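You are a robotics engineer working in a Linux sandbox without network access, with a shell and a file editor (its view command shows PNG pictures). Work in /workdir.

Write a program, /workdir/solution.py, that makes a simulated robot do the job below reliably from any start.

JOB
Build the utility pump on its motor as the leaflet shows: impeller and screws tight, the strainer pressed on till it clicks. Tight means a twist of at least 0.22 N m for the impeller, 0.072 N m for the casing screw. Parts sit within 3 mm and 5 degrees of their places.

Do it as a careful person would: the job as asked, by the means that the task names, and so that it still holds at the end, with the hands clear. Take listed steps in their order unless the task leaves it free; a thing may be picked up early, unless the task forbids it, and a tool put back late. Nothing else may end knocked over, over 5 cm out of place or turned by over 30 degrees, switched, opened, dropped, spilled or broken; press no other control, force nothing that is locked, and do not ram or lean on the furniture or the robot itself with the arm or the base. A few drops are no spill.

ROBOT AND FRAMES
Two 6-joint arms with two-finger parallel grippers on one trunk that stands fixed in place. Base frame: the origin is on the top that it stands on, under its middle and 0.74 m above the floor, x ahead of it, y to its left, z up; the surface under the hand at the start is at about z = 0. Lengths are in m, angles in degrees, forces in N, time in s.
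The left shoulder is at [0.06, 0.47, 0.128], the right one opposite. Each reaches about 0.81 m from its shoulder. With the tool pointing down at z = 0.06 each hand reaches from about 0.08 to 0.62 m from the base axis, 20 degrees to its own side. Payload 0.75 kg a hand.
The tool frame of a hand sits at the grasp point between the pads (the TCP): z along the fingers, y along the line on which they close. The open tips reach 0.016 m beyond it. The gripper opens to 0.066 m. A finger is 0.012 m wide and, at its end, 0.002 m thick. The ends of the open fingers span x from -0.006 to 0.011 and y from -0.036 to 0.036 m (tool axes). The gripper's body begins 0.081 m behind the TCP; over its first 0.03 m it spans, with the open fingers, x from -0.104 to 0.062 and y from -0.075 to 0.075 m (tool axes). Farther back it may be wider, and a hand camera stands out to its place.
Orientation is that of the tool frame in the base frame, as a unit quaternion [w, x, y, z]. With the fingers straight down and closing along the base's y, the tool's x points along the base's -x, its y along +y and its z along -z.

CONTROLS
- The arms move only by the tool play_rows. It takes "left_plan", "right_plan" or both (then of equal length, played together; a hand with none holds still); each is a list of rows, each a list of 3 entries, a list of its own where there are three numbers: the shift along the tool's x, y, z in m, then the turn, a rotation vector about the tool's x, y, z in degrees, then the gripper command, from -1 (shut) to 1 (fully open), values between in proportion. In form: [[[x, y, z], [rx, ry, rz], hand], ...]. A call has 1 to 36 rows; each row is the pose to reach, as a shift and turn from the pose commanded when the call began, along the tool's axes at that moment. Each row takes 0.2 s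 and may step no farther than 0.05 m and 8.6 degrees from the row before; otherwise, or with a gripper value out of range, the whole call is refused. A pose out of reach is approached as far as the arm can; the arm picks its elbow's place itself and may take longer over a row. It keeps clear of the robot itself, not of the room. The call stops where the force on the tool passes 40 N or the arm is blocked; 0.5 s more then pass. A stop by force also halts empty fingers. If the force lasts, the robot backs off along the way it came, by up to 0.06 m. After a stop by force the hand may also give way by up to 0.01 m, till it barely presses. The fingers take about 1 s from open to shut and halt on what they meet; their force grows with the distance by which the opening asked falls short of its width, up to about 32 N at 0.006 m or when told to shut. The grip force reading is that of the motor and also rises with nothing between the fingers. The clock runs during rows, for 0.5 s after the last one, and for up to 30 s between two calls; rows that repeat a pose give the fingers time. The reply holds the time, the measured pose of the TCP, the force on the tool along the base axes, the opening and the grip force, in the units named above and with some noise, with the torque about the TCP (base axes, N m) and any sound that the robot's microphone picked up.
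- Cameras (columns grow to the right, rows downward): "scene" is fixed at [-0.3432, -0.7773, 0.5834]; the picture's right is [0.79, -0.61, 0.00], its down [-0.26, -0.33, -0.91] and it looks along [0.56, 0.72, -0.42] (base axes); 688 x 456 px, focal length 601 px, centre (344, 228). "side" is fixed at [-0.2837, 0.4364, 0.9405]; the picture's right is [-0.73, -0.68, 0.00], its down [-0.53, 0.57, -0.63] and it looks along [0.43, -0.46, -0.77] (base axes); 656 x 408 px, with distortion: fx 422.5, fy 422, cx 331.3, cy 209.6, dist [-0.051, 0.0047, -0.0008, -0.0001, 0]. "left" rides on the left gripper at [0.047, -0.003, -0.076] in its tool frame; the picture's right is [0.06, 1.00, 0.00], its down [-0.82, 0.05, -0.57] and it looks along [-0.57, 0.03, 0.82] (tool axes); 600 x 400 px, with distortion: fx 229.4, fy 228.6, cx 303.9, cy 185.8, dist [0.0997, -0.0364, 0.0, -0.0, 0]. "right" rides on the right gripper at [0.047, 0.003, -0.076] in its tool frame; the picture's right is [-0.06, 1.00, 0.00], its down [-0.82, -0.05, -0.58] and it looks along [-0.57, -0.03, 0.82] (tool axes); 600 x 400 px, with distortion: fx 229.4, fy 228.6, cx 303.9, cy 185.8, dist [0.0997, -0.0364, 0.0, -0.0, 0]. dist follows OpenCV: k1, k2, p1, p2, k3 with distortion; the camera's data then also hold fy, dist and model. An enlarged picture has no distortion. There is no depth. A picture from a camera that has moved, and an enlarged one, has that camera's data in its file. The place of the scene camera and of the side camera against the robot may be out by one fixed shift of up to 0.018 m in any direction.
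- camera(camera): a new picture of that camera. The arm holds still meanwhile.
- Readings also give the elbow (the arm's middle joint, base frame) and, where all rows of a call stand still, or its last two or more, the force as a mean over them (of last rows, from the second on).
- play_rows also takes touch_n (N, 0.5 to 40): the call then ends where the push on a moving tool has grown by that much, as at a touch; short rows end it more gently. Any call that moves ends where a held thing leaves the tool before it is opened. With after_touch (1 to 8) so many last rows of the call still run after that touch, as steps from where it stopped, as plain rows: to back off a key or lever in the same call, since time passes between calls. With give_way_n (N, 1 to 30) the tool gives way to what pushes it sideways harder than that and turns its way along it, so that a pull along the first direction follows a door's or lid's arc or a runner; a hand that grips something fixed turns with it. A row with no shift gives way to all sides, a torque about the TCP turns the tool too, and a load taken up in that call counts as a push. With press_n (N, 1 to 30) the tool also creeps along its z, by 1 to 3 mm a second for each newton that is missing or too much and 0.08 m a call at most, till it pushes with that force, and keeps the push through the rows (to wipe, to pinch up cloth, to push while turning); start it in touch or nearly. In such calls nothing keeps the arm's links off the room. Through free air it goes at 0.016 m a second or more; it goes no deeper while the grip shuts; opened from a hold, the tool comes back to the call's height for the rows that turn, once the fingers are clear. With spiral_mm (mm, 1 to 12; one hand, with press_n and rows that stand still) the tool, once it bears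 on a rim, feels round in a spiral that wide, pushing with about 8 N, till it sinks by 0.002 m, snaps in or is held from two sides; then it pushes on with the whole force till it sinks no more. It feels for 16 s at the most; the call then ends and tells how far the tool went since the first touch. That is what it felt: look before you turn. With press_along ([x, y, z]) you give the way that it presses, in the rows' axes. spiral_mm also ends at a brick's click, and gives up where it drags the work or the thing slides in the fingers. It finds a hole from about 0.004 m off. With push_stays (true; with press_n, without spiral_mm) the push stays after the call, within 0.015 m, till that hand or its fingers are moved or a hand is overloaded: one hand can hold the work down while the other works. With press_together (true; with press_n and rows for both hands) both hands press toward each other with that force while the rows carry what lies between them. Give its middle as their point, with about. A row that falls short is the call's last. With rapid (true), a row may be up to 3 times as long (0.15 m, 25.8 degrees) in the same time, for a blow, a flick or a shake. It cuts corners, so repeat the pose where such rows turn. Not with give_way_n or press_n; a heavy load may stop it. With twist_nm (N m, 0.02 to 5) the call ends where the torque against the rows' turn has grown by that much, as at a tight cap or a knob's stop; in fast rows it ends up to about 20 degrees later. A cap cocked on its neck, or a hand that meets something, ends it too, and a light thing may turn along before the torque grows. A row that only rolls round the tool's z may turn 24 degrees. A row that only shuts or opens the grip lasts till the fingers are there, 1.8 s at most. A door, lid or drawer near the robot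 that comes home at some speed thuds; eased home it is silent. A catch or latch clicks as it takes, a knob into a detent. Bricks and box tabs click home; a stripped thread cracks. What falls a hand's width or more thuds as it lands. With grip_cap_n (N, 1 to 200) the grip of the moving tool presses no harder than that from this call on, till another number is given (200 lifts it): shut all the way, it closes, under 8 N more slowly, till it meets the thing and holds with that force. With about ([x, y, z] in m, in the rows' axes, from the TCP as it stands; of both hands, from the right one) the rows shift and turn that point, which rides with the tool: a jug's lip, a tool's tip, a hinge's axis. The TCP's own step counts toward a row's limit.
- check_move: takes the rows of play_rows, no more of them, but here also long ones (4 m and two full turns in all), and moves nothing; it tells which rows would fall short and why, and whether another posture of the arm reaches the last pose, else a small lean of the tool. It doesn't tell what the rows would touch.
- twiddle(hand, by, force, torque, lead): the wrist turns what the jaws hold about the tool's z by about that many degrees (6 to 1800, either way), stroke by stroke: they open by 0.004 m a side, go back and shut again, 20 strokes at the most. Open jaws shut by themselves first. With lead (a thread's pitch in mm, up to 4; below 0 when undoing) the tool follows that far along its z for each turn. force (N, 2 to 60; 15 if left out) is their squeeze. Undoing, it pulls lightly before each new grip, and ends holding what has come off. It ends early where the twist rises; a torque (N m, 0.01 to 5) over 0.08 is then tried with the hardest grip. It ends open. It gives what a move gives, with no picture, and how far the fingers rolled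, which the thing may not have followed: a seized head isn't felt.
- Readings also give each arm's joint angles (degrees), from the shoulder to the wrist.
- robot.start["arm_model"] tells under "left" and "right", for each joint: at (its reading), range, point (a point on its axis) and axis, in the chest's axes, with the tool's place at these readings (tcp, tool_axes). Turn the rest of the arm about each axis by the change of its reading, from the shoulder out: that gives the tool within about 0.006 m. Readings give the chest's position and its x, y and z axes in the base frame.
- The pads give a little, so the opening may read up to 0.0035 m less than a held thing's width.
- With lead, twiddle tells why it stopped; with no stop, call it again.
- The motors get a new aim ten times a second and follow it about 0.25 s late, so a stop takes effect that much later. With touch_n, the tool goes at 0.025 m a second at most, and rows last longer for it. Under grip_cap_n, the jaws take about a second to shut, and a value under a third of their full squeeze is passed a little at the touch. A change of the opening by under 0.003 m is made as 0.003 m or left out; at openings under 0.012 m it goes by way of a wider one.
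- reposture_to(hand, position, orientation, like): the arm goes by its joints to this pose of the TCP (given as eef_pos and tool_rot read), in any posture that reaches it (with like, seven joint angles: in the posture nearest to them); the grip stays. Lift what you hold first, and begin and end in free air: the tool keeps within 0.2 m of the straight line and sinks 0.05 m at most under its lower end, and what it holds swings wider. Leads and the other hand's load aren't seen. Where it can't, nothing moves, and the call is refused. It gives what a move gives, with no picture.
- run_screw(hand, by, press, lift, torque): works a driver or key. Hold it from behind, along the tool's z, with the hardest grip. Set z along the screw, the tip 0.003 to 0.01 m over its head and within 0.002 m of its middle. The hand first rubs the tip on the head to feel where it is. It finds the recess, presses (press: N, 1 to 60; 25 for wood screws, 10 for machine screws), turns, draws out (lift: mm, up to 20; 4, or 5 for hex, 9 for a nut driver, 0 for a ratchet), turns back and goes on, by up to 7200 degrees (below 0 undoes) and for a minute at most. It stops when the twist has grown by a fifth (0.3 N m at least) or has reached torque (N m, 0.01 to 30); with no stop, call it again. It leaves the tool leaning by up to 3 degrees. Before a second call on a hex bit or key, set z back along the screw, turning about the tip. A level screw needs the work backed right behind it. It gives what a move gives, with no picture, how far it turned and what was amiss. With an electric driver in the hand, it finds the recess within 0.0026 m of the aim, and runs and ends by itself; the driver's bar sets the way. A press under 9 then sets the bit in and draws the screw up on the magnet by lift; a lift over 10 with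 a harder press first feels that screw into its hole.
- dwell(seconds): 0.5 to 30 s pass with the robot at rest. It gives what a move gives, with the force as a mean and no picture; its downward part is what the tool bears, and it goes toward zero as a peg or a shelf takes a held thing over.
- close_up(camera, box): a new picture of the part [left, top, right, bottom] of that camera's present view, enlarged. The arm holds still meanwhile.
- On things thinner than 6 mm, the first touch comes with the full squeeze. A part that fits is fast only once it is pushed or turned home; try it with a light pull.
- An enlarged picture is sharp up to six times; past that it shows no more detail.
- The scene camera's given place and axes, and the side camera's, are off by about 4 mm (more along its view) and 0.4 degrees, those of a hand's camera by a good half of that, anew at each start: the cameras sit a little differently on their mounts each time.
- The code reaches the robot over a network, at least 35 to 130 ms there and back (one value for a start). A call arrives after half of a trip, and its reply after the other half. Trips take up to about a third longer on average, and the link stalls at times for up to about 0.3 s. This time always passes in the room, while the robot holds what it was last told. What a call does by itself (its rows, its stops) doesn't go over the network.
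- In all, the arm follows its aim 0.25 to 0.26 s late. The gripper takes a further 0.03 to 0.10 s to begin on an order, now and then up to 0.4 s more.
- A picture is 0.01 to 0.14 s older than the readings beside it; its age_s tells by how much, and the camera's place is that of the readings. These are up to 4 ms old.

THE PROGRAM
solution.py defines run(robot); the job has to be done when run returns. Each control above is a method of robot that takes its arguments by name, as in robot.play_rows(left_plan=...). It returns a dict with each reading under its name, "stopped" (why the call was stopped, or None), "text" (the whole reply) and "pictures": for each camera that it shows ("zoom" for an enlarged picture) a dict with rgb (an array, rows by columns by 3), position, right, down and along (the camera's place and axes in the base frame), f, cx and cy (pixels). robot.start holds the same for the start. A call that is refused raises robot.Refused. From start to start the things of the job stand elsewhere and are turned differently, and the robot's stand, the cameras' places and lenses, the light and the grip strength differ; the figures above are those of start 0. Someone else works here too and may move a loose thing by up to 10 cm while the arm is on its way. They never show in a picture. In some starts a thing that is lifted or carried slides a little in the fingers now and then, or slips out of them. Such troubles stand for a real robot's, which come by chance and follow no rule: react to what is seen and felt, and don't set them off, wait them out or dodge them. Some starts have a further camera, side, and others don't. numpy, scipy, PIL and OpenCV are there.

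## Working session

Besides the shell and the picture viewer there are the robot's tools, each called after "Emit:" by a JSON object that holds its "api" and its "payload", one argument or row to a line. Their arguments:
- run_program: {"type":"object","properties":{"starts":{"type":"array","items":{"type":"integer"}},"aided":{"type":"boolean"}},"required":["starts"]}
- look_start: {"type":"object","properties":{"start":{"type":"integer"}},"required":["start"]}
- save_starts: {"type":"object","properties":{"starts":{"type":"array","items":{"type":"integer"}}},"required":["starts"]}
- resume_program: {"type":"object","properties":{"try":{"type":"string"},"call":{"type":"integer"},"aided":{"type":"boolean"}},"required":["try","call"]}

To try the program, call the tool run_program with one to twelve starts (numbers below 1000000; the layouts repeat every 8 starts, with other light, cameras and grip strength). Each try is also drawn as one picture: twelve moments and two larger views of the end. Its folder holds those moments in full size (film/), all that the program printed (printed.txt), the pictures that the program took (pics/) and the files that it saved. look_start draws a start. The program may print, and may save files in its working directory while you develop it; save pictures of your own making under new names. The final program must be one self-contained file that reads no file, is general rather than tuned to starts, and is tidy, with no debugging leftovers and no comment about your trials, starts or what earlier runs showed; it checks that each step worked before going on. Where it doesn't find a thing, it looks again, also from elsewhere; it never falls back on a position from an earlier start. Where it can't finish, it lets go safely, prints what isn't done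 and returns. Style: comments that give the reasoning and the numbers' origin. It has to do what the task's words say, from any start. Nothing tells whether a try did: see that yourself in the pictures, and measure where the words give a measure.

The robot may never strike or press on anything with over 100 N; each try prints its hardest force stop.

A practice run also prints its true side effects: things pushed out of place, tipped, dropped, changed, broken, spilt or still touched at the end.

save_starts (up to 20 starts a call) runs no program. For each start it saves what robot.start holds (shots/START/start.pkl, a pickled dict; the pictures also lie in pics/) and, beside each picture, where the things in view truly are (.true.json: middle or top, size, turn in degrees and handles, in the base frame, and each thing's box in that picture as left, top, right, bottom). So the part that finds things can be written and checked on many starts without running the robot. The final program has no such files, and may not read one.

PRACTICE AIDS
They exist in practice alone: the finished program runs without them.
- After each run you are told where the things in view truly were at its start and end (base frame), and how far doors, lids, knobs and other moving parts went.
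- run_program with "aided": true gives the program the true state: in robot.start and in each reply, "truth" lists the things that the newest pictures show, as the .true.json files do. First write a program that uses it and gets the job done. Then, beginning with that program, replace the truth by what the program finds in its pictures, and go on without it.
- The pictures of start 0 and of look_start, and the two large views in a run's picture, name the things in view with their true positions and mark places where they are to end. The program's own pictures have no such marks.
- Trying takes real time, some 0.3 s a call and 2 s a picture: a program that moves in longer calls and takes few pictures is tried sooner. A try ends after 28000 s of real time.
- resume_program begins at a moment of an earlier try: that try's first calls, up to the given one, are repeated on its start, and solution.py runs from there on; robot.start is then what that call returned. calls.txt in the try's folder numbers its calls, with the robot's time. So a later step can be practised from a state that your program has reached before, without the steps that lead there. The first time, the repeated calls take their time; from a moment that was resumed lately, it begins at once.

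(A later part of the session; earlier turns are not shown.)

```bash
cd /workdir; sed -n 133,182p src/c_arm.py; cat src/a_geom.py src/a_log.py; cat src/d_parts.py
```

```text
# ---------------------------------------------------------------------------------------
# An arm with its hand and camera
# ---------------------------------------------------------------------------------------

def finger_shape(opening):
    """The edges of both fingers near their tips, as triangulated from the hand cameras."""
    edges = np.array([[(8.8, 0, 16), (-0.8, -0.15, 15.7)],
                      [(-1.6, 0, 14.7), (-19.6, 5.0, -33.6)],
                      [(8.7, 1.9, 15), (13.5, 14.05, -10.6)]]) + (0, opening / MM / 2, 0)
    return Shape(lines=np.r_[edges, edges * (1, -1, 1)])


# What a finger hides from its own camera (mm, y from the pad), drawn a little too large.
FINGER_COVER = np.array([(9, 0, 16), (-1, 0, 16), (-27, 7, -55), (-60, 20, -90), (-60, 200, -90),
                         (15.5, 200, -20), (15.5, 18.5, -20), (9, 2, 16)])


class Arm:
    """Poses given to an arm are true ones; it turns them into what its readings would be."""

    def __init__(self, robot, name, calibration):
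        self.robot, self.name, self.calibration = robot, name, calibration
        self.side, self.first = (1, 0) if name == "left" else (-1, 18)  # its first value in the calibration
        self.chain = Chain(robot.start, name)
        self.lens = robot.start["pictures"][name]
        self.given_mount = inverse(self.chain.tool) @ Picture(self.lens).frame
        self.grip, self.clicked = 1.0, False
        self.load = None
        self.note(robot.start)
        # The robot doesn't tell where it aims, so that is kept here, in joint angles.
        # It is only a guess (`adrift`) at the start and after a stop.
        self.aim, self.adrift = self.joints.copy(), True
        self.trim = np.zeros(6)  # what landings have shown to be missing from lead()
        self.clockwise = ROLL * np.sign(self.chain.walk(self.joints)[1][5, 5])  # the arms are mirrored

    # ----- where it is

    def note(self, reply):
        self.reply = reply
        w, x, y, z = reply[self.name + "_tool_rot"]
        read = pose(Rotation.from_quat([x, y, z, w]).as_matrix(), reply[self.name + "_eef_pos"])
        listed = np.radians(reply[self.name + "_joint angles"])[LIVE]
        solved = self.chain.solve(read, listed)  # finer than the listed 0.1 degrees
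        self.joints = listed if solved is None else solved
        self.opening = reply[self.name + "_grip_width"]
        self.force = np.array(reply.get(self.name + "_mean force", reply[self.name + "_ft_force"]))
        self.twist = float(-np.array(reply[self.name + "_torque"]) @ read[:3, 2])  # against a clockwise turn
        self.torque = np.array(reply[self.name + "_torque"])  # BUILD-DROP

import cv2
import numpy as np
from scipy.spatial.transform import Rotation

MM = 0.001
UP = np.array([0.0, 0.0, 1.0])


# ---------------------------------------------------------------------------------------
# Poses are 4 x 4 matrices, lengths are in m and angles in degrees unless said otherwise.
# ---------------------------------------------------------------------------------------

def pose(rotation=None, position=(0, 0, 0)):
    result = np.eye(4)
    if rotation is not None:
        result[:3, :3] = rotation
    result[:3, 3] = position
    return result


def shift(x=0.0, y=0.0, z=0.0):
    return pose(None, (x, y, z))


def spin(vector):
    """The rotation matrix of a rotation vector in radians."""
    return cv2.Rodrigues(np.asarray(vector, float))[0]


def spin_vector(rotation):
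    return Rotation.from_matrix(rotation).as_rotvec()


def turn_z(degrees):
    return pose(spin(UP * np.radians(degrees)))


def inverse(frame):
    return pose(frame[:3, :3].T, -frame[:3, :3].T @ frame[:3, 3])


def carry(frame, points):
    return np.asarray(points) @ frame[:3, :3].T + frame[:3, 3]


def nudge(frame, step):
    """The frame shifted by step[:3] and turned by step[3:] (radians), in its own axes."""
    return frame @ pose(spin(step[3:]), step[:3])


def gap(frame, other):
    """The step with which nudge() takes frame to other."""
    between = inverse(frame) @ other
    return np.r_[between[:3, 3], spin_vector(between[:3, :3])]


def unit(vector):
    return vector / np.linalg.norm(vector, axis=-1, keepdims=True)


def wrap(degrees, period=360.0):
    return (degrees + period / 2) % period - period / 2


def bearing(vector):
    return float(np.degrees(np.arctan2(vector[1], vector[0])))


def angle_between(a, b):
    return float(np.degrees(np.arctan2(np.linalg.norm(np.cross(a, b)), np.dot(a, b))))


def swing(a, b):
    """The smallest rotation that takes direction a to direction b."""
    axis = np.cross(a, b)
    return spin(axis / max(np.linalg.norm(axis), 1e-12) * np.radians(angle_between(a, b)))


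def polar(radius, degrees, z=0.0):
    angle = np.radians(degrees)
    return np.array([radius * np.cos(angle), radius * np.sin(angle), z])
import os, sys, time, pickle, numpy as np, cv2
np.set_printoptions(precision=2, suppress=True, linewidth=220)
STATE = dict(n=0, robot=None, t0=time.time(), pics=0)
def log(*a):
    with open(STATE.get('file', 'log.txt'), 'a') as f: print('[%d %.0fs]' % (STATE['n'], STATE.get('t', 0)), *a, file=f)
def remarks(r):
    return [l for l in r['text'].split('\n') if l and not l.startswith(('left_', 'right_', 'chest', 't:', 'stops so far', 'left joints', 'right joints'))]
class Spy:
    """counts calls"""
    def __init__(s, robot):
        s.r = robot; s.start = robot.start; s.Refused = robot.Refused; s.truth = robot.start.get('truth'); STATE['robot'] = s
    def __getattr__(s, k):
        f = getattr(s.r, k)
        def g(**kw):
            r = f(**kw); STATE['n'] += 1
            if 't' in r: STATE['t'] = r['t']
            if r.get('truth'): s.truth = r['truth']
            if k not in ('close_up', 'camera') and remarks(r) and remarks(r) != ['every row is in reach']: log(k, remarks(r))
            return r
        return g
def keep_picture(arm, picture):
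    picture.number = STATE['n']
    os.makedirs('kept', exist_ok=True)
    pickle.dump(dict(hand=arm.name, joints=picture.joints, frame=picture.frame, mount=arm.mount, opening=arm.opening, f=picture.f, centre=picture.centre,
                     values=arm.calibration.values.copy(), png=cv2.imencode('.png', picture.rgb)[1], masked=np.packbits(picture.masked)), open('kept/%04d.pkl' % STATE['n'], 'wb'))
def show(picture, items, tag=''):
    from dbg import draw
    os.makedirs('seen', exist_ok=True)
    im = np.ascontiguousarray(draw(picture, items, flip=True))
    cv2.putText(im, '%s %s' % (getattr(picture, 'number', ''), tag), (5, 18), 0, 0.55, (255, 0, 255), 2)
    STATE['pics'] += 1
    cv2.imwrite('seen/%04d_%03d.jpg' % (getattr(picture, 'number', 0), STATE['pics']), im[..., ::-1], [1, 90])
def keep_move(arm, piece):
    with open('moves.txt', 'a') as f:
        print(STATE['n'], arm.name, len(piece), *('%.3f' % v for v in np.degrees(np.r_[arm.aim, arm.joints])), '%.4f' % arm.opening, *arm.force, *arm.torque, file=f)
from c_arm import *  # BUILD-DROP


# ---------------------------------------------------------------------------------------
# The parts, in mm. Their sizes were measured by fitting these shapes to close pictures
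# taken from several sides. Each frame has its origin in the middle of the part's foot.
# ---------------------------------------------------------------------------------------

class Part:
    """A thing on the bench: how to know it, and how much room it takes.

    outline, top  its edges as they show from straight above, and their height
    face, tint    a ring (radius, z) on it, and a test of that ring's colour against the bench's
    turns         the turns worth trying, for a part that isn't round
    key           edges that tell the turn of a part that is nearly round
    rests         how high its foot stands above the bench
    stands_in     what holds it upright there
    bulk          the radius that takes in all that sticks out of it
    view          the middle (z) and size of a picture that takes it in
    """

    def __init__(self, name, shape, radius, height, outline=None, top=None, face=(0, 0), tint=None,
                 turns=(0,), key=None, rests=0, stands_in=None, bulk=None, view=None):
        self.name, self.shape, self.outline, self.tint = name, shape, outline, tint
        self.turns, self.key, self.stands_in = turns, key, stands_in
        self.radius, self.height, self.rests = radius * MM, height * MM, rests * MM
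        self.top, self.bulk = (top or height) * MM, (bulk or radius) * MM
        self.middle, self.size = np.array(view or (height / 2, 2.4 * radius + 13)) * MM
        self.face = np.array([polar(face[0], degrees, face[1]) for degrees in range(0, 360, 10)]) * MM
        self.around = np.array([polar(radius * 1.2 + 12, degrees, -rests) for degrees in range(0, 360, 10)]) * MM

    def looks_right(self, picture, place):
        """Tests how much brighter, redder and yellower than the bench it is, in log units."""
        own, bench = picture.colour(place, self.face), picture.colour(place, self.around)
        if own is None or bench is None:
            return False
        red, green, blue = own - bench
        return self.tint is None or self.tint(green, red - green, green - blue)


def round_shape(circles, tubes=(), sides=()):
    """A shape about one axis, from (z, radius), (inner, outer, bottom, top) and (radius, bottom, top)."""
    return Shape(tubes=[(0, 0, *row) for row in tubes], circles=[(0, 0, *row) for row in circles],
                 sides=[(0, 0, *row) for row in sides])


def rings(*radii):
    return round_shape([(0, radius) for radius in radii])


def block_shape(length, width, top):
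    corners = [(length / 2 * a, width / 2 * b) for a, b in ((1, 1), (-1, 1), (-1, -1), (1, -1))]
    rims = [((*corners[i - 1], z), (*corners[i], z)) for i in range(4) for z in (0, top)]
    return Shape(boxes=[(-length / 2, length / 2, -width / 2, width / 2, 0, top)],
                 lines=rims + [((*corner, 0), (*corner, top)) for corner in corners])


def vanes(z):
    """The top edges of the impeller's eight vanes, from their bearings at six radii."""
    radii = (10.2, 13.25, 16.3, 19.35, 22.4, 26.5)
    edges = ((12.2, 19.6, 27.7, 36.2, 44.9, 56.7), (-6.8, 5.0, 15.9, 26.3, 36.5, 49.9))
    return Shape(lines=[[polar(radii[i], edge[i] + turn, z) for i in (piece, piece + 1)]
                        for turn in range(0, 360, 45) for edge in edges for piece in range(5)])


def handle_ring(z, half):
    """A section of the driver's handle: a superellipse of power 2.7, a little wider along y."""
    turns = np.radians(np.arange(7.5, 370, 15))
    circle = np.c_[np.cos(turns), np.sin(turns)]
    points = np.c_[half * np.sign(circle) * np.abs(circle) ** (2 / 2.71) * (0.939, 1), z + 0 * turns]
    return Shape(lines=np.stack([points[:-1], points[1:]], 1))


def is_black(bright, red, yellow):
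    return bright < -0.3 and abs(red) < 0.25


# The motor's origin is on top of its flange, with x toward the back ear. The ears aren't
# evenly spaced, so the casing fits in one way only.
EARS = [polar(60, degrees)[:2] for degrees in (0, 125, -125)]
MOTOR_EARS = Shape(tubes=[(*ear, 0, 7.1, -14, 0) for ear in EARS] + [(0, 0, 0, 54.5, -14.2, 0)],
                   circles=[(*ear, z, r) for ear in EARS for z, r in ((-0.1, 7.1), (-0.6, 2.7))],
                   sides=[(*ear, 7.1, -14, 0) for ear in EARS])
MOTOR_BODY = round_shape(
    [(0, 54.45), (-14.2, 54.45), (8.95, 39.35), (8.95, 41.4), (27.5, 3), (1.9, 15.35), (1.9, 12.05)],
    [(39.35, 43.5, 0, 6), (39.35, 41.4, 0, 8.95), (0, 4, 0, 27.5), (12.05, 15.35, 0, 1.9), (0, 54.5, -14.2, 0)],
    [(4, 1, 20), (54.45, -14.2, 0)])
MOTOR = Part("motor", MOTOR_BODY + MOTOR_EARS, 54.5, 27.5, rings(54.5, 40.4), 4, (28, 0), key=MOTOR_EARS, rests=100)

SEAT = Part("seal seat", round_shape([(10, 10.83), (10, 5.33), (9.2, 4.5), (0.3, 11)],
                                     [(4.5, 11, 0, 9.2), (5.33, 10.83, 0, 10)], [(11, 1, 9)]),
            11, 10, rings(11, 5), face=(8, 10), tint=lambda bright, red, yellow: bright > 0.1 and abs(red) < 0.2)

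SEAL = Part("shaft seal", round_shape([(11, 9.39), (11, 5.22), (10.2, 4.38), (0.3, 9.5)],
                                      [(4.38, 9.5, 0, 10.2), (5.22, 9.39, 0, 11)], [(9.5, 1, 10)]),
            9.5, 11, rings(9.5), face=(7.3, 11), tint=is_black)

IMPELLER = Part("impeller", vanes(10.85) + round_shape([(0, 28), (1.75, 28), (11.25, 7.5), (11.25, 4.3)],
                                                       [(0, 28, 0, 1.75), (4.3, 7.5, 0, 11.7), (22, 23, 0, 8)]),
                28, 12, vanes(0), 10.85, (17, 6), lambda bright, red, yellow: yellow > 0.05 and red < 0.25,
                turns=range(0, 45, 5), view=(6, 72))

# The gasket is round, so its turn is taken to be that of the two rails that it lies on.
RAILS = Shape(lines=[((-54.6, y, 0), (54.6, y, 0)) for y in (-29.7, -22, 22, 29.7)])
GASKET = Part("gasket", round_shape([(z, r) for z in (0, 3.6) for r in (43.4, 49)], [(43.4, 49, 0, 3.6)]),
              49, 3.6, rings(43.4, 49), 3, (46.2, 3), lambda bright, red, yellow: red > 0.3, key=RAILS, rests=14)

CASING_EARS = Shape(tubes=[(*ear, 0, 7.4, 0, 35.2) for ear in EARS] + [(0, 0, 0, 50, 0, 35.6)],
                    circles=[(*ear, z, r) for ear in EARS for z, r in ((35.2, 7.4), (35.2, 2.84), (0, 7.4))],
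                    sides=[(*ear, 7.4, 0, 35.2) for ear in EARS])
OUTLET = Shape(tubes=[(*polar(r, -55)[:2], 0, 14, 6, 33) for r in (52, 62, 72)])
CASING = Part("casing", CASING_EARS + OUTLET + round_shape(
    [(35.3, 50), (0, 50), (49.5, 13.9), (49.5, 18.8), (35.7, 18.8)], [(13.9, 18.8, 35.6, 49.5)],
    [(50, 0, 35.6), (18.8, 35.6, 49.5)]),
    50, 50, rings(50), 35.6, (35, 35.6), is_black, key=CASING_EARS, bulk=80, view=(28, 140))
# The top of one of the casing's ears, with the chamfer that leads into its hole.
EAR_TOP = round_shape([(0, 7.5), (0, 3.8), (-0.9, 2.88)], [(3.8, 7.5, -50, 0), (2.88, 7.5, -50, -0.9)], [(7.5, -30, 0)])

STRAINER = Part("strainer", round_shape([(0, 26), (24, 25.1), (22.5, 26), (7, 26)],
                                        [(0, 26, 0, 22.5), (0, 25.1, 0, 24)], [(26, 0, 22.5)]),
                26, 24, rings(25.5), face=(15, 24), tint=lambda bright, red, yellow: max(abs(red), abs(yellow)) < 0.15)

HOLDER_HOLES = (-40, 0, 40)
HOLDER = Part("screw holder", block_shape(125, 40, 24) + Shape(circles=[(x, 0, 24, 3) for x in HOLDER_HOLES]),
              62, 24, block_shape(125, 40, 0.01), face=(14, 24), tint=lambda bright, red, yellow: abs(red) < 0.2,
              turns=range(0, 180, 5), view=(24, 130))
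SHANK = 45 * MM
SCREW = Part("screw", round_shape([(45, 4.5), (47.8, 4.5), (49.1, 3.6), (49.1, 2.88), (0.3, 2.53)],
                                  [(0, 2.53, 0, 45), (0, 4.5, 45, 47.8), (0, 3.6, 47.8, 49.1)],
                                  [(2.53, 1, 45), (4.5, 45, 47.8)]),
             4.5, 49.1, rests=4, stands_in=HOLDER, view=(27, 40))

STAND = Part("driver's stand", block_shape(60, 60, 36) + round_shape([(36, 3.74)]), 42, 36, turns=range(0, 90, 5))
# The driver's handle shows where its colours meet and at its collar. Its bit is a
# four-pointed star whose blades lie square to the handle's flats.
STAR = [polar(1.0 if corner % 2 else 2.65, 45 * corner, 1.3) for corner in range(9)]
DRIVER = Part("screwdriver", handle_ring(89.25, 16.83) + handle_ring(57.1, 13.15) + handle_ring(48.07, 14.02)
              + Shape(lines=list(zip(STAR, STAR[1:])))
              + round_shape([(15.4, 3)], [(0, 15.6, 70, 88), (0, 14.5, 89.5, 93), (0, 11, 93, 97), (0, 13.6, 63, 70),
                                          (0, 12, 50, 63), (0, 13, 46.5, 47.5), (0, 2.9, 12, 44)], [(3, 4, 42)]),
              17, 99, handle_ring(0, 17), 90, (8, 96), lambda bright, red, yellow: yellow > 0.45,
              turns=range(0, 180, 10), rests=5, stands_in=STAND, view=(42, 65))
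```

```bash
cd /workdir; cat src/e_cell.py
```

```text
from d_parts import *  # BUILD-DROP


# ---------------------------------------------------------------------------------------
# The work place: what is where, and how to get about in it
# ---------------------------------------------------------------------------------------

BENCH_LOW, BENCH_HIGH = (-0.22, -0.62), (0.5, 0.62)  # a little more than the arms reach
# An outline in the right place has 0.5 to 0.9 of its length on edges, a wrong one under 0.3.
FAIR, SURE = 0.35, 0.5


class NoWay(Trouble):
    """An arm has not moved, as it would not have got there."""


def upright(place):
    return shift(*place[:3, 3]) @ turn_z(bearing(place[:3, 0]))


def apart(place, other):
    return float(np.linalg.norm((place - other)[:2, 3]))


def hand_points(opening):
    """Points on the hand's hull in the tool's frame. The body is the box that the robot's
    description gives; the fingers are (z, least x, most x, y beyond the pad)."""
    points = [(x, side * (opening / MM / 2 + y), z) for side in (1, -1)
              for z, low, high, out in ((16, -1, 9, 2), (-10, -11, 14, 14), (-30, -19, 17, 38), (-55, -25, 20, 42))
              for x in (low, high) for y in (0, out)]
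    points += [(x, y, z) for x in (-104, -62, -20, 20, 62) for y in (-75, -38, 0, 38, 75) for z in (-81, -130)]
    return np.array(points) * MM


def candidates(overhead, part, keep=3):
    """Where a picture, turned to look straight down, has the part's outline and colour."""
    eye, height = overhead.frame[:3, 3], part.rests + part.top
    guesses = [inverse(overhead.frame) @ shift(*eye[:2], height) @ turn_z(turn) for turn in part.turns]
    found = []
    for value, guess, ray in slide_search(overhead, part.outline, guesses, np.inf, keep=12):
        place = overhead.frame @ pose(guess[:3, :3], ray * (eye[2] - height)) @ shift(z=-part.top)
        if value > 0.12 and part.looks_right(overhead, place):
            if all(apart(place, other) > part.radius for other in found):
                found.append(place)
    return found[:keep]


class Cell:
    """Only one arm works at a time; the other is parked at its side of the bench."""

    def __init__(self, robot):
        self.calibration = Calibration()
        self.arms = [Arm(robot, name, self.calibration) for name in ("left", "right")]
        self.places = {}  # where each thing on the bench was last seen
        self.misses = []  # (part, place) where a close look showed nothing of it
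        self.built = []  # (part, its pose in the motor's frame)

    @property
    def motor(self):
        return self.calibration.motor()

    # ----- getting about

    def obstacles(self, without=()):
        """What stands on the bench, as upright cylinders (x, y, radius, top)."""
        rows = []
        for part, place in self.places.items():
            if part is MOTOR:
                # The motor, the jig's blocks and its plate, and what has been built so far.
                sizes = [(0.07, MOTOR.rests + MOTOR.height), (0.09, 0.055), (0.125, 0.014)]
                sizes += [(built.bulk, MOTOR.rests + at[2, 3] + built.height) for built, at in self.built]
                rows += [(*self.motor[:2, 3], *size) for size in sizes]
            elif part is HOLDER and part not in without:
                rows += [(*carry(place, (x * MM, 0, 0))[:2], 0.028, 0.056) for x in HOLDER_HOLES]
            elif part not in without:
                rows.append((*place[:2, 3], part.bulk, part.rests + part.height))
        return np.reshape(rows, (-1, 4))

    def clearance(self, arm, poses, opening=None, without=()):
        """The least distance from the hand and its load to anything on the bench."""
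        points = hand_points(arm.opening if opening is None else opening)
        if arm.load:
            foot = [polar(arm.load.part.bulk, degrees) for degrees in range(0, 360, 30)]
            points = np.r_[points, carry(arm.load.held, foot)]
        points = np.concatenate([carry(place, points) for place in poses])
        rows = self.obstacles(without)
        beside = np.linalg.norm(points[:, None, :2] - rows[:, :2], axis=2) - rows[:, 2]
        return float(np.min(np.maximum(beside, points[:, 2:] - rows[:, 3]), initial=1.0))

    def route(self, arm, goal, below):
        """The lowest way to a pose, straight or up, across and down, that keeps 15 mm from
        everything (or as much as its ends do). The robot must not meet itself on it, nor on
        a way `below` its end."""
        start = arm.tool
        first, last = (min(self.clearance(arm, [end]) - 2 * MM, 15 * MM) for end in (start, goal))

        def lifted(end, height):
            return arm.within_reach(shift(z=max(0, height - end[2, 3])) @ end)

        def ways():
            yield [(goal, max(first, last))]
            for height in np.arange(min(start[2, 3], goal[2, 3]) + 0.02, 0.33, 0.025):
                yield [(lifted(start, height), first), (lifted(goal, height), 15 * MM), (goal, last)]
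            # The mast stands at the origin, so a detour ahead of it may be the only way.
            for ahead in (0.16, 0.24):
                corner = arm.within_reach(pose(goal[:3, :3], (ahead, (start[1, 3] + goal[1, 3]) / 2, 0.24)))
                yield [(lifted(start, 0.24), first), (corner, 15 * MM), (lifted(goal, 0.24), 15 * MM), (goal, last)]

        clear = 0
        for way in ways():
            path = [arm.joints]
            for corner, needed in way:
                leg = arm.line(corner, path[-1])
                if leg is None or self.clearance(arm, [arm.tool_at(joints) for joints in leg]) < needed:
                    break
                path += leg
            else:
                clear += 1  # low ways that differ by a little would all meet the robot alike
                onward = arm.line(shift(z=-below) @ goal, path[-1]) or []
                if (clear % 3 == 1 or len(way) > 3) and arm.would_reach(path[1:] + onward):
                    return path[1:]
        return None

    def go(self, arm, goals, opening=None, below=0.0):
        """Goes to the first of several poses that it can get to."""
        if arm.adrift:
            arm.anchor()
        for goal in goals:
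            if arm.room(goal) > 1 and self.clearance(arm, [goal], opening) > 4 * MM:
                path = self.route(arm, goal, below)
                if path:
                    return arm.follow(path, opening)
        raise NoWay(f"the {arm.name} arm finds no clear way")

    def park(self, arm):
        """Out of the other arm's way, and higher than anything on the bench."""
        spot = hand_pose((0.26, 0.42 * arm.side, 0.28), 0)
        if apart(arm.tool, spot) > 0.03 or arm.tool[2, 3] < 0.25:
            self.go(arm, [spot])

    def travel(self, arm, goals, opening=None, below=0.0):
        for other in self.arms:
            if other is not arm:
                self.park(other)
        self.go(arm, goals, opening, below)

    def look_at(self, arm, point, distance, turn=0.0, lean=0.0):
        """Takes the open hand to where its camera has a clear view of a point."""
        heading = arm.outward(point) + turn
        self.travel(arm, [arm.view(point, distance, heading, lean + more) for more in (0, 10, 20, 30)], OPENING)

    def nearest_first(self, place):
        return sorted(self.arms, key=lambda arm: apart(place, shift(*arm.chain.shoulder)))

    # ----- calibrating

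    def read_fingers(self, arm):
        """Measures how the camera sits on the hand from where the finger tips show."""
        picture = arm.snap(carry(arm.tool, (0, 0, 5 * MM)), 0.065)
        picture.masked[:] = 0
        seen = locate(picture, finger_shape(arm.opening), nearer_and_farther(picture, arm.tool, 0.1),
                      8 * MM, leeway(4, 4, 0.3, 0.3), level=False)
        seen.place = inverse(picture.frame) @ seen.place
        floor = np.r_[[0.3 * MM] * 3, np.radians([1.0] * 3)]
        return seen.score > SURE and self.calibration.update(
            lambda values: inverse(arm.errors(values)[2]), seen, arm.first, floor)

    def screens(self, arm):
        """What may hide other things from a hand's camera: the parts built on, and its load."""
        built = [(part.shape, self.motor @ place) for part, place in self.built]
        return built + ([(arm.load.part.shape, arm.tool @ arm.load.held)] if arm.load else [])

    def read_motor(self, arm, reach=8 * MM, picture=None):
        """Corrects the calibration by a picture of the motor, if enough of that shows."""
        picture = picture or arm.snap(self.motor[:3, 3], 0.125)
        rough = reach > 10 * MM
        guesses = [place @ turn_z(turn) for turn in ((0, -4, 4, -8, 8) if rough else (0,))
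                   for place in nearer_and_farther(picture, self.motor, 0.08 if rough else 0)]
        seen = locate(picture, MOTOR.shape, guesses, reach, leeway(20, 20, 5, 8) if rough else leeway(4, 4, 1, 1.5),
                      self.screens(arm), level=False)
        if seen.score < 0.4 or seen.count < 100:
            return False
        seen.place = inverse(picture.frame) @ seen.place
        self.calibration.loosen(arm.first, 0.05)
        good = self.calibration.update(
            lambda values: inverse(arm.camera_at(arm.joints, values)) @ self.calibration.motor(values),
            seen, arm.first, np.r_[[0.15 * MM] * 3, np.radians([0.35, 0.35, 0.15])])
        picture.frame = arm.camera_at(arm.joints)
        return good

    def find_motor(self, arm):
        """Looks along the middle of the bench until the motor shows with all its ears."""
        for x, y in ((0.16, 0.05), (0.24, 0.1), (0.14, -0.06), (0.14, 0.18), (0.28, -0.04)):
            target = np.array([x, y, MOTOR.rests])
            self.look_at(arm, target, 0.29)
            for rough in candidates(arm.snap().overhead(1 * MM, BENCH_LOW, BENCH_HIGH), MOTOR, 2):
                if apart(rough, shift(*target)) > 0.2:
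                    continue
                self.look_at(arm, rough[:3, 3], 0.28)
                picture = arm.snap(rough[:3, 3], 0.17)
                seen = locate(picture, MOTOR_BODY, nearer_and_farther(picture, rough, 0.08), 0.04,
                              leeway(20, 20, 5), level=False)
                seen = locate(picture, MOTOR.shape, [best_turn(picture, MOTOR.key, seen.place)], 0, leeway(20, 20, 5, 3))
                if seen.score > 0.45:
                    self.calibration.place_motor(shift(z=MOTOR.rests - seen.place[2, 3]) @ seen.place)
                    self.places[MOTOR] = self.motor
                    if self.read_motor(arm, 0.03, picture):
                        return
        raise Trouble("the motor is nowhere to be seen")

    def calibrate(self, arm):
        """Views the motor from postures unlike enough to tell the joints' errors apart."""
        good = 0
        for distance, turn, lean in ((0.26, 0, 0), (0.24, -60, 0), (0.2, -30, 20), (0.24, 0, 30), (0.2, 30, 20),
                                     (0.24, 60, 0), (0.18, 0, 5), (0.24, 30, 0), (0.24, -30, 0), (0.28, 0, 15)):
            try:
                self.look_at(arm, self.motor[:3, 3], distance, turn, lean)
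            except NoWay:
                continue
            good += self.read_motor(arm, 0.03 if good < 3 else 0.012)
            if good == 7:
                break
        log(arm.name, "errors", self.calibration.values[arm.first:arm.first + 18] * np.r_[[1e3] * 3, [57.3] * 9, [1e3] * 3, [57.3] * 3], "motor", self.calibration.values[36:] * [1e3, 1e3, 1e3, 57.3])  # BUILD-DROP
        if good < 4:
            raise Trouble(f"the {arm.name} hand's camera can't make out the motor")

    # ----- finding the parts

    def identify(self, arm, part, rough):
        """Fits a part in a close picture of a rough place; the wrong colour halves its score."""
        picture = arm.snap(carry(rough, UP * part.middle), part.size + 0.03)
        guesses = [rough @ turn_z(turn) for turn in part.turns]
        if part is GASKET:  # someone may have moved it from its rails to the bench
            guesses.append(shift(z=-part.rests) @ rough)
        screens = [(part.stands_in.shape, shift(*rough[:2, 3]))] if part.stands_in else []
        spread = leeway(5, 3, 1.5 if part.stands_in else 0.5, 4)
        seen = locate(picture, part.shape, guesses, 0.02, spread, screens)
        if part.key:
            seen = locate(picture, part.shape, [best_turn(picture, part.key, seen.place)], 0, spread)
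        seen.score *= 1.0 if part.looks_right(picture, seen.place) else 0.5
        log("identify", part.name, "%.2f" % seen.score, seen.count, seen.place[:3, 3] / MM, "%.0f" % bearing(seen.place[:3, 0]))  # BUILD-DROP
        return seen

    def viewpoints(self, near):
        """Hand poses to search from. The fingers leave a strip clear in the picture, 0.17 m
        deep on the bench, so the hands look inward from steps of a little less than that."""
        if near is not None:
            for distance, turn in ((0.32, 0), (0.3, 60), (0.3, -60)):
                arm = self.nearest_first(near)[0]
                heading = arm.outward(near[:3, 3]) + turn
                yield arm, [arm.view(near[:3, 3], distance, heading, lean) for lean in (0, 15, 30)]
        for strips in (((0.17, 0.1), (0.17, 0.24), (0.2, 0.38), (0.25, 0.5)),
                       ((0.26, 0.44), (0.24, 0.31), (0.1, 0.17), (0.26, 0.03), (0.27, 0.6))):
            for arm in self.arms:
                for x, y in strips:
                    yield arm, [hand_pose((x, y * arm.side, z), -90 * arm.side, lean)
                                for z, lean in ((0.29, 0), (0.26, 0), (0.29, 15))]

    def search(self, parts, near=None):
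        """Looks over the bench, first `near` a place, till it is sure of each part. Larger
        parts should come first, as smaller ones can be mistaken for a piece of them."""
        scores = dict.fromkeys(parts, FAIR)
        for arm, goals in self.viewpoints(near):
            wanted = [part for part in parts if scores[part] < SURE]
            if not wanted:
                break
            try:
                self.travel(arm, goals, OPENING)
            except NoWay:
                continue
            overhead = arm.snap().overhead(1 * MM, BENCH_LOW, BENCH_HIGH)
            for part in wanted:
                for rough in candidates(overhead, part):
                    if scores[part] >= SURE or any(apart(rough, place) < min(other.radius, 0.03) + part.radius
                                                   for other, place in self.places.items()
                                                   if other not in (part, part.stands_in, SCREW)):
                        continue
                    seen = self.identify(arm, part, rough)
                    seen.score -= 0.15 * sum(apart(seen.place, place) < 0.02 for missed, place in self.misses if missed is part)
                    if seen.score > scores[part]:
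                        scores[part], self.places[part] = seen.score, seen.place
```

```bash
cd /workdir; cat src/f_hands.py
```

```text
from e_cell import *  # BUILD-DROP


# ---------------------------------------------------------------------------------------
# Taking, carrying and setting down
# ---------------------------------------------------------------------------------------

PAD = np.array([3.5, 0, 12]) * MM  # the middle of the pads' last 8 mm, in the tool's frame
TIP_CORNERS = np.array([(8.8, 0, 16), (-0.8, 0, 15.7)]) * MM
HOVER = 40 * MM  # how far over its grasp the hand first looks at a part


class Grip:
    """How a part is taken, in mm and degrees.

    tips    the finger tips' height above its foot
    width   its width between the pads; they open by `spare` more
    aside   how far beside its axis the hand is
    every   the hand's heading is the part's turn plus a multiple of this
    rolls   the wrist is to turn it, so it has to lie on the tool's axis
    """

    def __init__(self, tips, width, spare=22, aside=0, every=None, rolls=False):
        self.tips, self.width, self.aside = tips * MM, width * MM, aside * MM
        self.opening, self.every = min((width + spare) * MM, OPENING), every
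        self.pad, self.leans = (np.zeros(3), (0,)) if rolls else (PAD, (0, 8, 16, 24, 32))


GRIPS = {
    SEAT: Grip(5, 22),
    SEAL: Grip(5, 19),
    IMPELLER: Grip(1.5, 56, rolls=True),
    GASKET: Grip(-4, 5.6, spare=12.5, aside=46.2, every=90),  # by its wall, clear of the rails
    CASING: Grip(38, 37.6),  # by its neck
    SCREW: Grip(41, 9, spare=15),  # by its head
    DRIVER: Grip(67, 33.3, every=180, rolls=True),  # by the flats, where the handle is widest
    STRAINER: Grip(8, 52),
}


class Load:
    """A part in a hand: its pose in the tool's frame, and the place that it came from."""

    def __init__(self, part, held, origin, opening):
        self.part, self.held, self.origin, self.opening = part, held, origin, opening
        self.score = 1.0  # how well its outline has fitted in the hand


def grip_pose(point, heading, lean=0.0, pad=PAD):
    """The hand with its pads on the upright line through a point, and its tips at its height."""
    result = hand_pose((0, 0, 0), heading, lean)
    result[:3, 3] = point - np.r_[carry(result, pad)[:2], carry(result, TIP_CORNERS)[:, 2].min()]
    return result


def facing(held, foot, heading):
    """The upright pose at `foot` of a round part whose hand is to have a given heading."""
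    turned = hand_pose((0, 0, 0), heading) @ held
    return pose(swing(turned[:3, 2], UP) @ turned[:3, :3], foot)


def tilt(place):
    return angle_between(place[:3, 2] * np.sign(place[2, 2]), UP)


class Hands(Cell):

    # ----- taking

    def find(self, part):
        """Where a part is; if that isn't known, it is looked for, first where it last was."""
        if part not in self.places:
            if part is SCREW:
                self.find_screw()
            else:
                self.search([part], next((place for missed, place in self.misses[::-1] if missed is part), None))
        if part not in self.places:
            raise Trouble(f"the {part.name} is nowhere to be seen")
        return self.places[part]

    def forget(self, part):
        self.misses.append((part, self.places.pop(part)))

    def find_screw(self):
        """Looks into each of the holder's holes in turn."""
        for _ in range(3):
            holder = self.find(HOLDER)
            arm = self.nearest_first(holder)[0]
            self.look_at(arm, carry(holder, UP * HOLDER.height), 0.22)
            if not self.look_again(arm, HOLDER, 0.02):
                continue
            holder = self.places[HOLDER]
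            for x in HOLDER_HOLES:
                self.places[SCREW] = upright(holder) @ shift(x * MM, 0, SCREW.rests)
                if self.look_again(arm, SCREW, 4 * MM):
                    return

    def look_again(self, arm, part, reach):
        """Measures a part's place anew, or forgets that place if the part isn't there."""
        place, holder = self.places[part], part.stands_in
        picture = arm.snap(carry(place, UP * part.middle), part.size + reach)
        screens = [(holder.shape, self.places.get(holder, shift(*place[:2, 3])))] if holder else []
        seen = locate(picture, part.shape, [place], reach, leeway(3, 1, 2, 3) if holder else leeway(5, 3, 0.5, 3), screens)
        if seen.score < FAIR:
            self.forget(part)
            return False
        self.places[part] = seen.place if holder else upright(seen.place)
        return True

    def grasps(self, part, destination):
        """Ways to take a part, as (arm, the part's pose in its hand), best first.

        A hand that leans outward reaches farther, but an upright one grips better. The
        same grasp has to reach the destination too.
        """
        place, grip, choices = upright(self.places[part]), GRIPS[part], []
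        point = place[:3, 3] + UP * max(grip.tips, 0.5 * MM - part.rests * (place[2, 3] > part.rests / 2))
        for arm in self.arms:
            outward = arm.outward(point)
            turns = (wrap(bearing(place[:3, 0]) - outward + np.arange(0, 360, grip.every)) if grip.every
                     else (0, 20, -20, 45, -45, 70, -70, 100, -100))
            for lean, turn in ((lean, turn) for lean in grip.leans for turn in turns):
                heading = outward + turn
                grasp = grip_pose(point + polar(grip.aside, heading + 90), heading, lean, grip.pad)
                held = inverse(grasp) @ place
                poses = [grasp, shift(z=HOVER) @ grasp]
                if destination is not None:
                    foot = destination[:3, 3]
                    poses.append((destination if part is CASING else facing(held, foot, arm.outward(foot))) @ inverse(held))
                room = min(arm.room(each) for each in poses)
                if room > 1 and self.clearance(arm, [grasp], grip.opening, (part, part.stands_in)) > 4 * MM:
                    cost = lean + abs(turn) / 10 + 3 * max(0, 12 - room) + 10 * apart(grasp, shift(*arm.chain.shoulder))
                    choices.append((cost, arm, held))
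        return [choice[1:] for choice in sorted(choices, key=lambda choice: choice[0])]

    def approach(self, part, destination):
        """Brings an open hand to 12 mm above its grasp, or tells that the part has gone."""
        self.find(part)
        for arm, held in self.grasps(part, destination):
            try:
                self.travel(arm, [shift(z=HOVER) @ self.places[part] @ inverse(held)], GRIPS[part].opening, HOVER)
                break
            except NoWay:
                continue
        else:
            self.forget(part)
            raise Trouble(f"neither arm can get at the {part.name}")
        log("approach", part.name, arm.name, "lean %.0f" % tilt(held), "turn %.0f" % arm.rolled)  # BUILD-DROP
        within = 0.6 * MM if part.stands_in else 1 * MM
        for look in range(4):
            if not self.look_again(arm, part, 5 * MM if look or part is SCREW else 20 * MM):
                return None
            above = shift(z=12 * MM) @ self.places[part] @ inverse(held)
            if look and np.linalg.norm((carry(arm.tool, PAD) - carry(above, PAD))[:2]) < 1.5 * within:
                break
            arm.land(above, PAD, within)
        return arm, held

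    def take(self, part, destination=None):
        """Takes a part up, with whichever arm suits, and tells which that is."""
        for _ in range(4):
            found = self.approach(part, destination)
            if found:
                break
        else:
            raise Trouble(f"the {part.name} is never where it was seen")
        arm, held = found
        place, holder = self.places[part], part.stands_in
        if arm.sink_to((place @ inverse(held))[2, 3]) > 2.5 * MM:
            raise Trouble(f"the fingers came down on the {part.name}")
        arm.shut()
        log("shut %.1f" % (arm.opening / MM), gap(place @ inverse(held), arm.tool)[:3] / MM, arm.force)  # BUILD-DROP
        if not -3.5 * MM < arm.opening - GRIPS[part].width < 2 * MM:  # the pads give that much
            arm.open_to(GRIPS[part].opening)
            raise Trouble(f"the fingers didn't shut on the {part.name} as they should")
        # The fingers centre the part; along the pads it stays where it was.
        actual = inverse(arm.tool) @ place
        actual[1, 3] = held[1, 3]
        arm.load = Load(part, actual, self.places.pop(part), arm.opening)
        if holder is STAND:
            self.see_stand(arm)
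        if not (arm.rise(holder.height + 12 * MM, 4 * MM) if holder else arm.rise(30 * MM)):
            raise Trouble(f"the {part.name} didn't come up freely")
        self.read_load(arm)
        return arm

    def see_stand(self, arm):
        """Notes the place of the stand under the driver, which is to go back into it."""
        guess = shift(*arm.load.origin[:2, 3], arm.load.origin[2, 3] - DRIVER.rests)
        self.places[STAND] = upright(locate(
            arm.snap(carry(guess, UP * STAND.height), 0.085), STAND.shape, [guess @ turn_z(turn) for turn in STAND.turns],
            3 * MM, leeway(1, 1, 0.3, 4), self.screens(arm)).place)

    # ----- carrying

    def carrying(self, arm):
        """Tells whether the fingers still have their load."""
        if arm.load and arm.opening < 0.6 * arm.load.opening:
            self.misses.append((arm.load.part, arm.tool @ arm.load.held))
            arm.load = None
        return arm.load is not None

    def read_load(self, arm, picture=None, screens=()):
        """Measures how the load sits in the fingers, where it may have slid or swung."""
        part, load = arm.load.part, arm.load
        if not self.carrying(arm):
            raise Trouble(f"the {part.name} has slipped out of the fingers")
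        place = arm.tool @ load.held
        picture = picture or arm.snap(carry(place, UP * part.middle), part.size)
        masked = picture.masked
        if part.stands_in:  # the fingers' mask would cover most of a head or a handle
            picture.masked = 0 * masked
        seen = locate(picture, part.shape, [place], 0, leeway(2, 3, 3, 3), screens)
        if seen.score < 0.9 * load.score:
            guesses = [arm.tool @ shift(*PAD + UP * slide * MM) @ pose(spin([0, np.radians(swung), 0])) @ shift(*-PAD)
                       @ load.held for slide in (0, -3, 3, -6)
                       for swung in sorted(np.arange(-9, 9.1, 1.5 if part.stands_in else 4.5), key=abs)]
            seen = locate(picture, part.shape, guesses, 5 * MM, leeway(2, 3, 3, 3), screens, level=False)
            load.score = seen.score
        picture.masked = masked
        if seen.score < FAIR:
            raise Trouble(f"the {part.name} doesn't show in the fingers as it should")
        load.held = inverse(arm.tool) @ seen.place
        log("held", part.name, "%.2f" % seen.score, load.held[:3, 3] / MM, np.degrees(load.held[:2, 2]), "open %.1f" % (arm.opening / MM))  # BUILD-DROP

    def line_up(self, arm, target, heights, look):
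        """Brings the load over a target pose, to one height after another. In between,
        `look(target)` measures both the load and the target anew, and returns the latter."""
        def hand(height):
            return shift(z=height) @ target @ inverse(arm.load.held)

        self.travel(arm, [arm.within_reach(hand(heights[0]))])
        for count, height in enumerate(heights[1:] + heights[-1:] * 3):
            target = look(target)
            log("line up", (arm.tool @ arm.load.held - target)[:3, 3] / MM)  # BUILD-DROP
            if count >= len(heights) - 1 and apart(arm.tool @ arm.load.held, target) < 0.7 * MM:
                break
            arm.land(hand(height), arm.load.held[:3, 3], 0.5 * MM if height == heights[-1] else 1.5 * MM)
        return target

    # ----- setting down

    def press(self, arm, home, point, most, least=10):
        """Pushes a point of the hand down to where it is in the pose `home`.

        The aim runs 6 mm ahead of the hand. Whenever that stalls, the arm is strained by
        5 N more: up to `least` once it is home, and up to `most` before.
        """
        floor, force, before = carry(home, point)[2], 0, np.inf
        arm.clicked = False
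        for _ in range(24):
            ahead = max(carry(arm.tool, point)[2] - 6 * MM - floor, 0)
            joints = arm.joints_for(shift(z=ahead) @ home, arm.joints)
            if not arm.glide(joints + arm.lead(joints) + arm.strain(joints, -UP * force, point), 3):
                break
            height = carry(arm.tool, point)[2]
            log("  push", force, (carry(arm.tool, point) - carry(home, point)) / MM, arm.force)  # BUILD-DROP
            if before - height < 2.5 * MM:
                if force >= (least if height < floor + 1 * MM or arm.clicked else most):
                    break
                force += 5
            before = height
        # Without its strain the hand won't lurch when the fingers open.
        joints = arm.joints_for(shift(z=carry(arm.tool, point)[2] - floor) @ home, arm.joints)
        arm.glide(joints + arm.lead(joints, 0.0), 3)

    def let_go(self, arm, spare=12 * MM):
        arm.open_to(arm.load.opening + spare)
        arm.load = None
        arm.rise(HOVER)

    def lower_into(self, arm, shape, place, mouth, depth, heading=None):
        """Lowers the tip of a screw or the driver into a hole. The hole's `mouth` is a point
        of a shape that shows in the same pictures as the tip, so that errors of the camera's
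        pose cancel. Returns that shape's place."""
        part = arm.load.part

        def look(target):
            nonlocal place
            picture = arm.snap(carry(arm.tool @ arm.load.held, UP * (part.middle - 10 * MM)), part.size + 8 * MM)
            self.read_load(arm, picture)
            seen = locate(picture, shape, [place], 5 * MM, leeway(2, 0.1, 0.3, 1), [(part.shape, arm.tool @ arm.load.held)])
            if seen.score < FAIR:
                raise Trouble(f"the hole for the {part.name} doesn't show")
            place = upright(seen.place)
            return pose(target[:3, :3], carry(place, mouth))

        target = (pose(upright(arm.load.origin)[:3, :3], carry(place, mouth)) if heading is None
                  else facing(arm.load.held, carry(place, mouth), heading))
        for _ in range(3):
            target = self.line_up(arm, target, (28 * MM, 15 * MM, 6 * MM), look)
            short = arm.sink_to(target[2, 3] - 6 * MM, arm.load.held[:3, 3])
            # A tip that meets the rim may push the part up in the fingers instead of stopping them.
            self.read_load(arm, screens=[(shape, place)])
            miss = (arm.tool @ arm.load.held - target)[:3, 3]
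            log("lowered", miss / MM, "%.1f" % (short / MM), arm.force)  # BUILD-DROP
            if miss[2] < -3.5 * MM and np.linalg.norm(miss[:2]) < 2.5 * MM:
                if arm.sink_to(target[2, 3] - depth, arm.load.held[:3, 3]) < depth / 3:
                    return place
            arm.rise(target[2, 3] + 15 * MM - (arm.tool @ arm.load.held)[2, 3], 4 * MM)
        raise Trouble(f"the {part.name} doesn't go into its hole")

    def put_back(self, arm):
        """Returns the load to where it was taken from, turned as it was."""
        part, origin = arm.load.part, arm.load.origin
        if part.stands_in:
            holder = self.places[part.stands_in]
            mouth = carry(inverse(holder), origin[:3, 3])
            mouth[:2] = (min(HOLDER_HOLES, key=lambda x: abs(x * MM - mouth[0])) * MM if part is SCREW else 0), 0
            mouth[2] = part.stands_in.height
            self.lower_into(arm, part.stands_in.shape, holder, mouth, mouth[2] - part.rests - 2 * MM)
        else:
            self.travel(arm, [shift(z=HOVER) @ origin @ inverse(arm.load.held)])
            arm.land(shift(z=8 * MM) @ origin @ inverse(arm.load.held), PAD, 2 * MM)
            arm.sink_to(origin[2, 3], arm.load.held[:3, 3])
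        self.let_go(arm)
        self.places[part] = origin

    def push_with_tips(self, arm, point, heading, opening, force):
        """Pushes on a point with the finger tips, from straight above."""
        tips = TIP_CORNERS.mean(0)
        home = grip_pose(point, heading, 0, tips)
        self.travel(arm, [shift(z=height) @ home for height in (45 * MM, 65 * MM)], opening)
        arm.land(shift(z=15 * MM) @ home, tips, 0.8 * MM)
        self.press(arm, home, tips, force)
        arm.rise(HOVER + 5 * MM)
```

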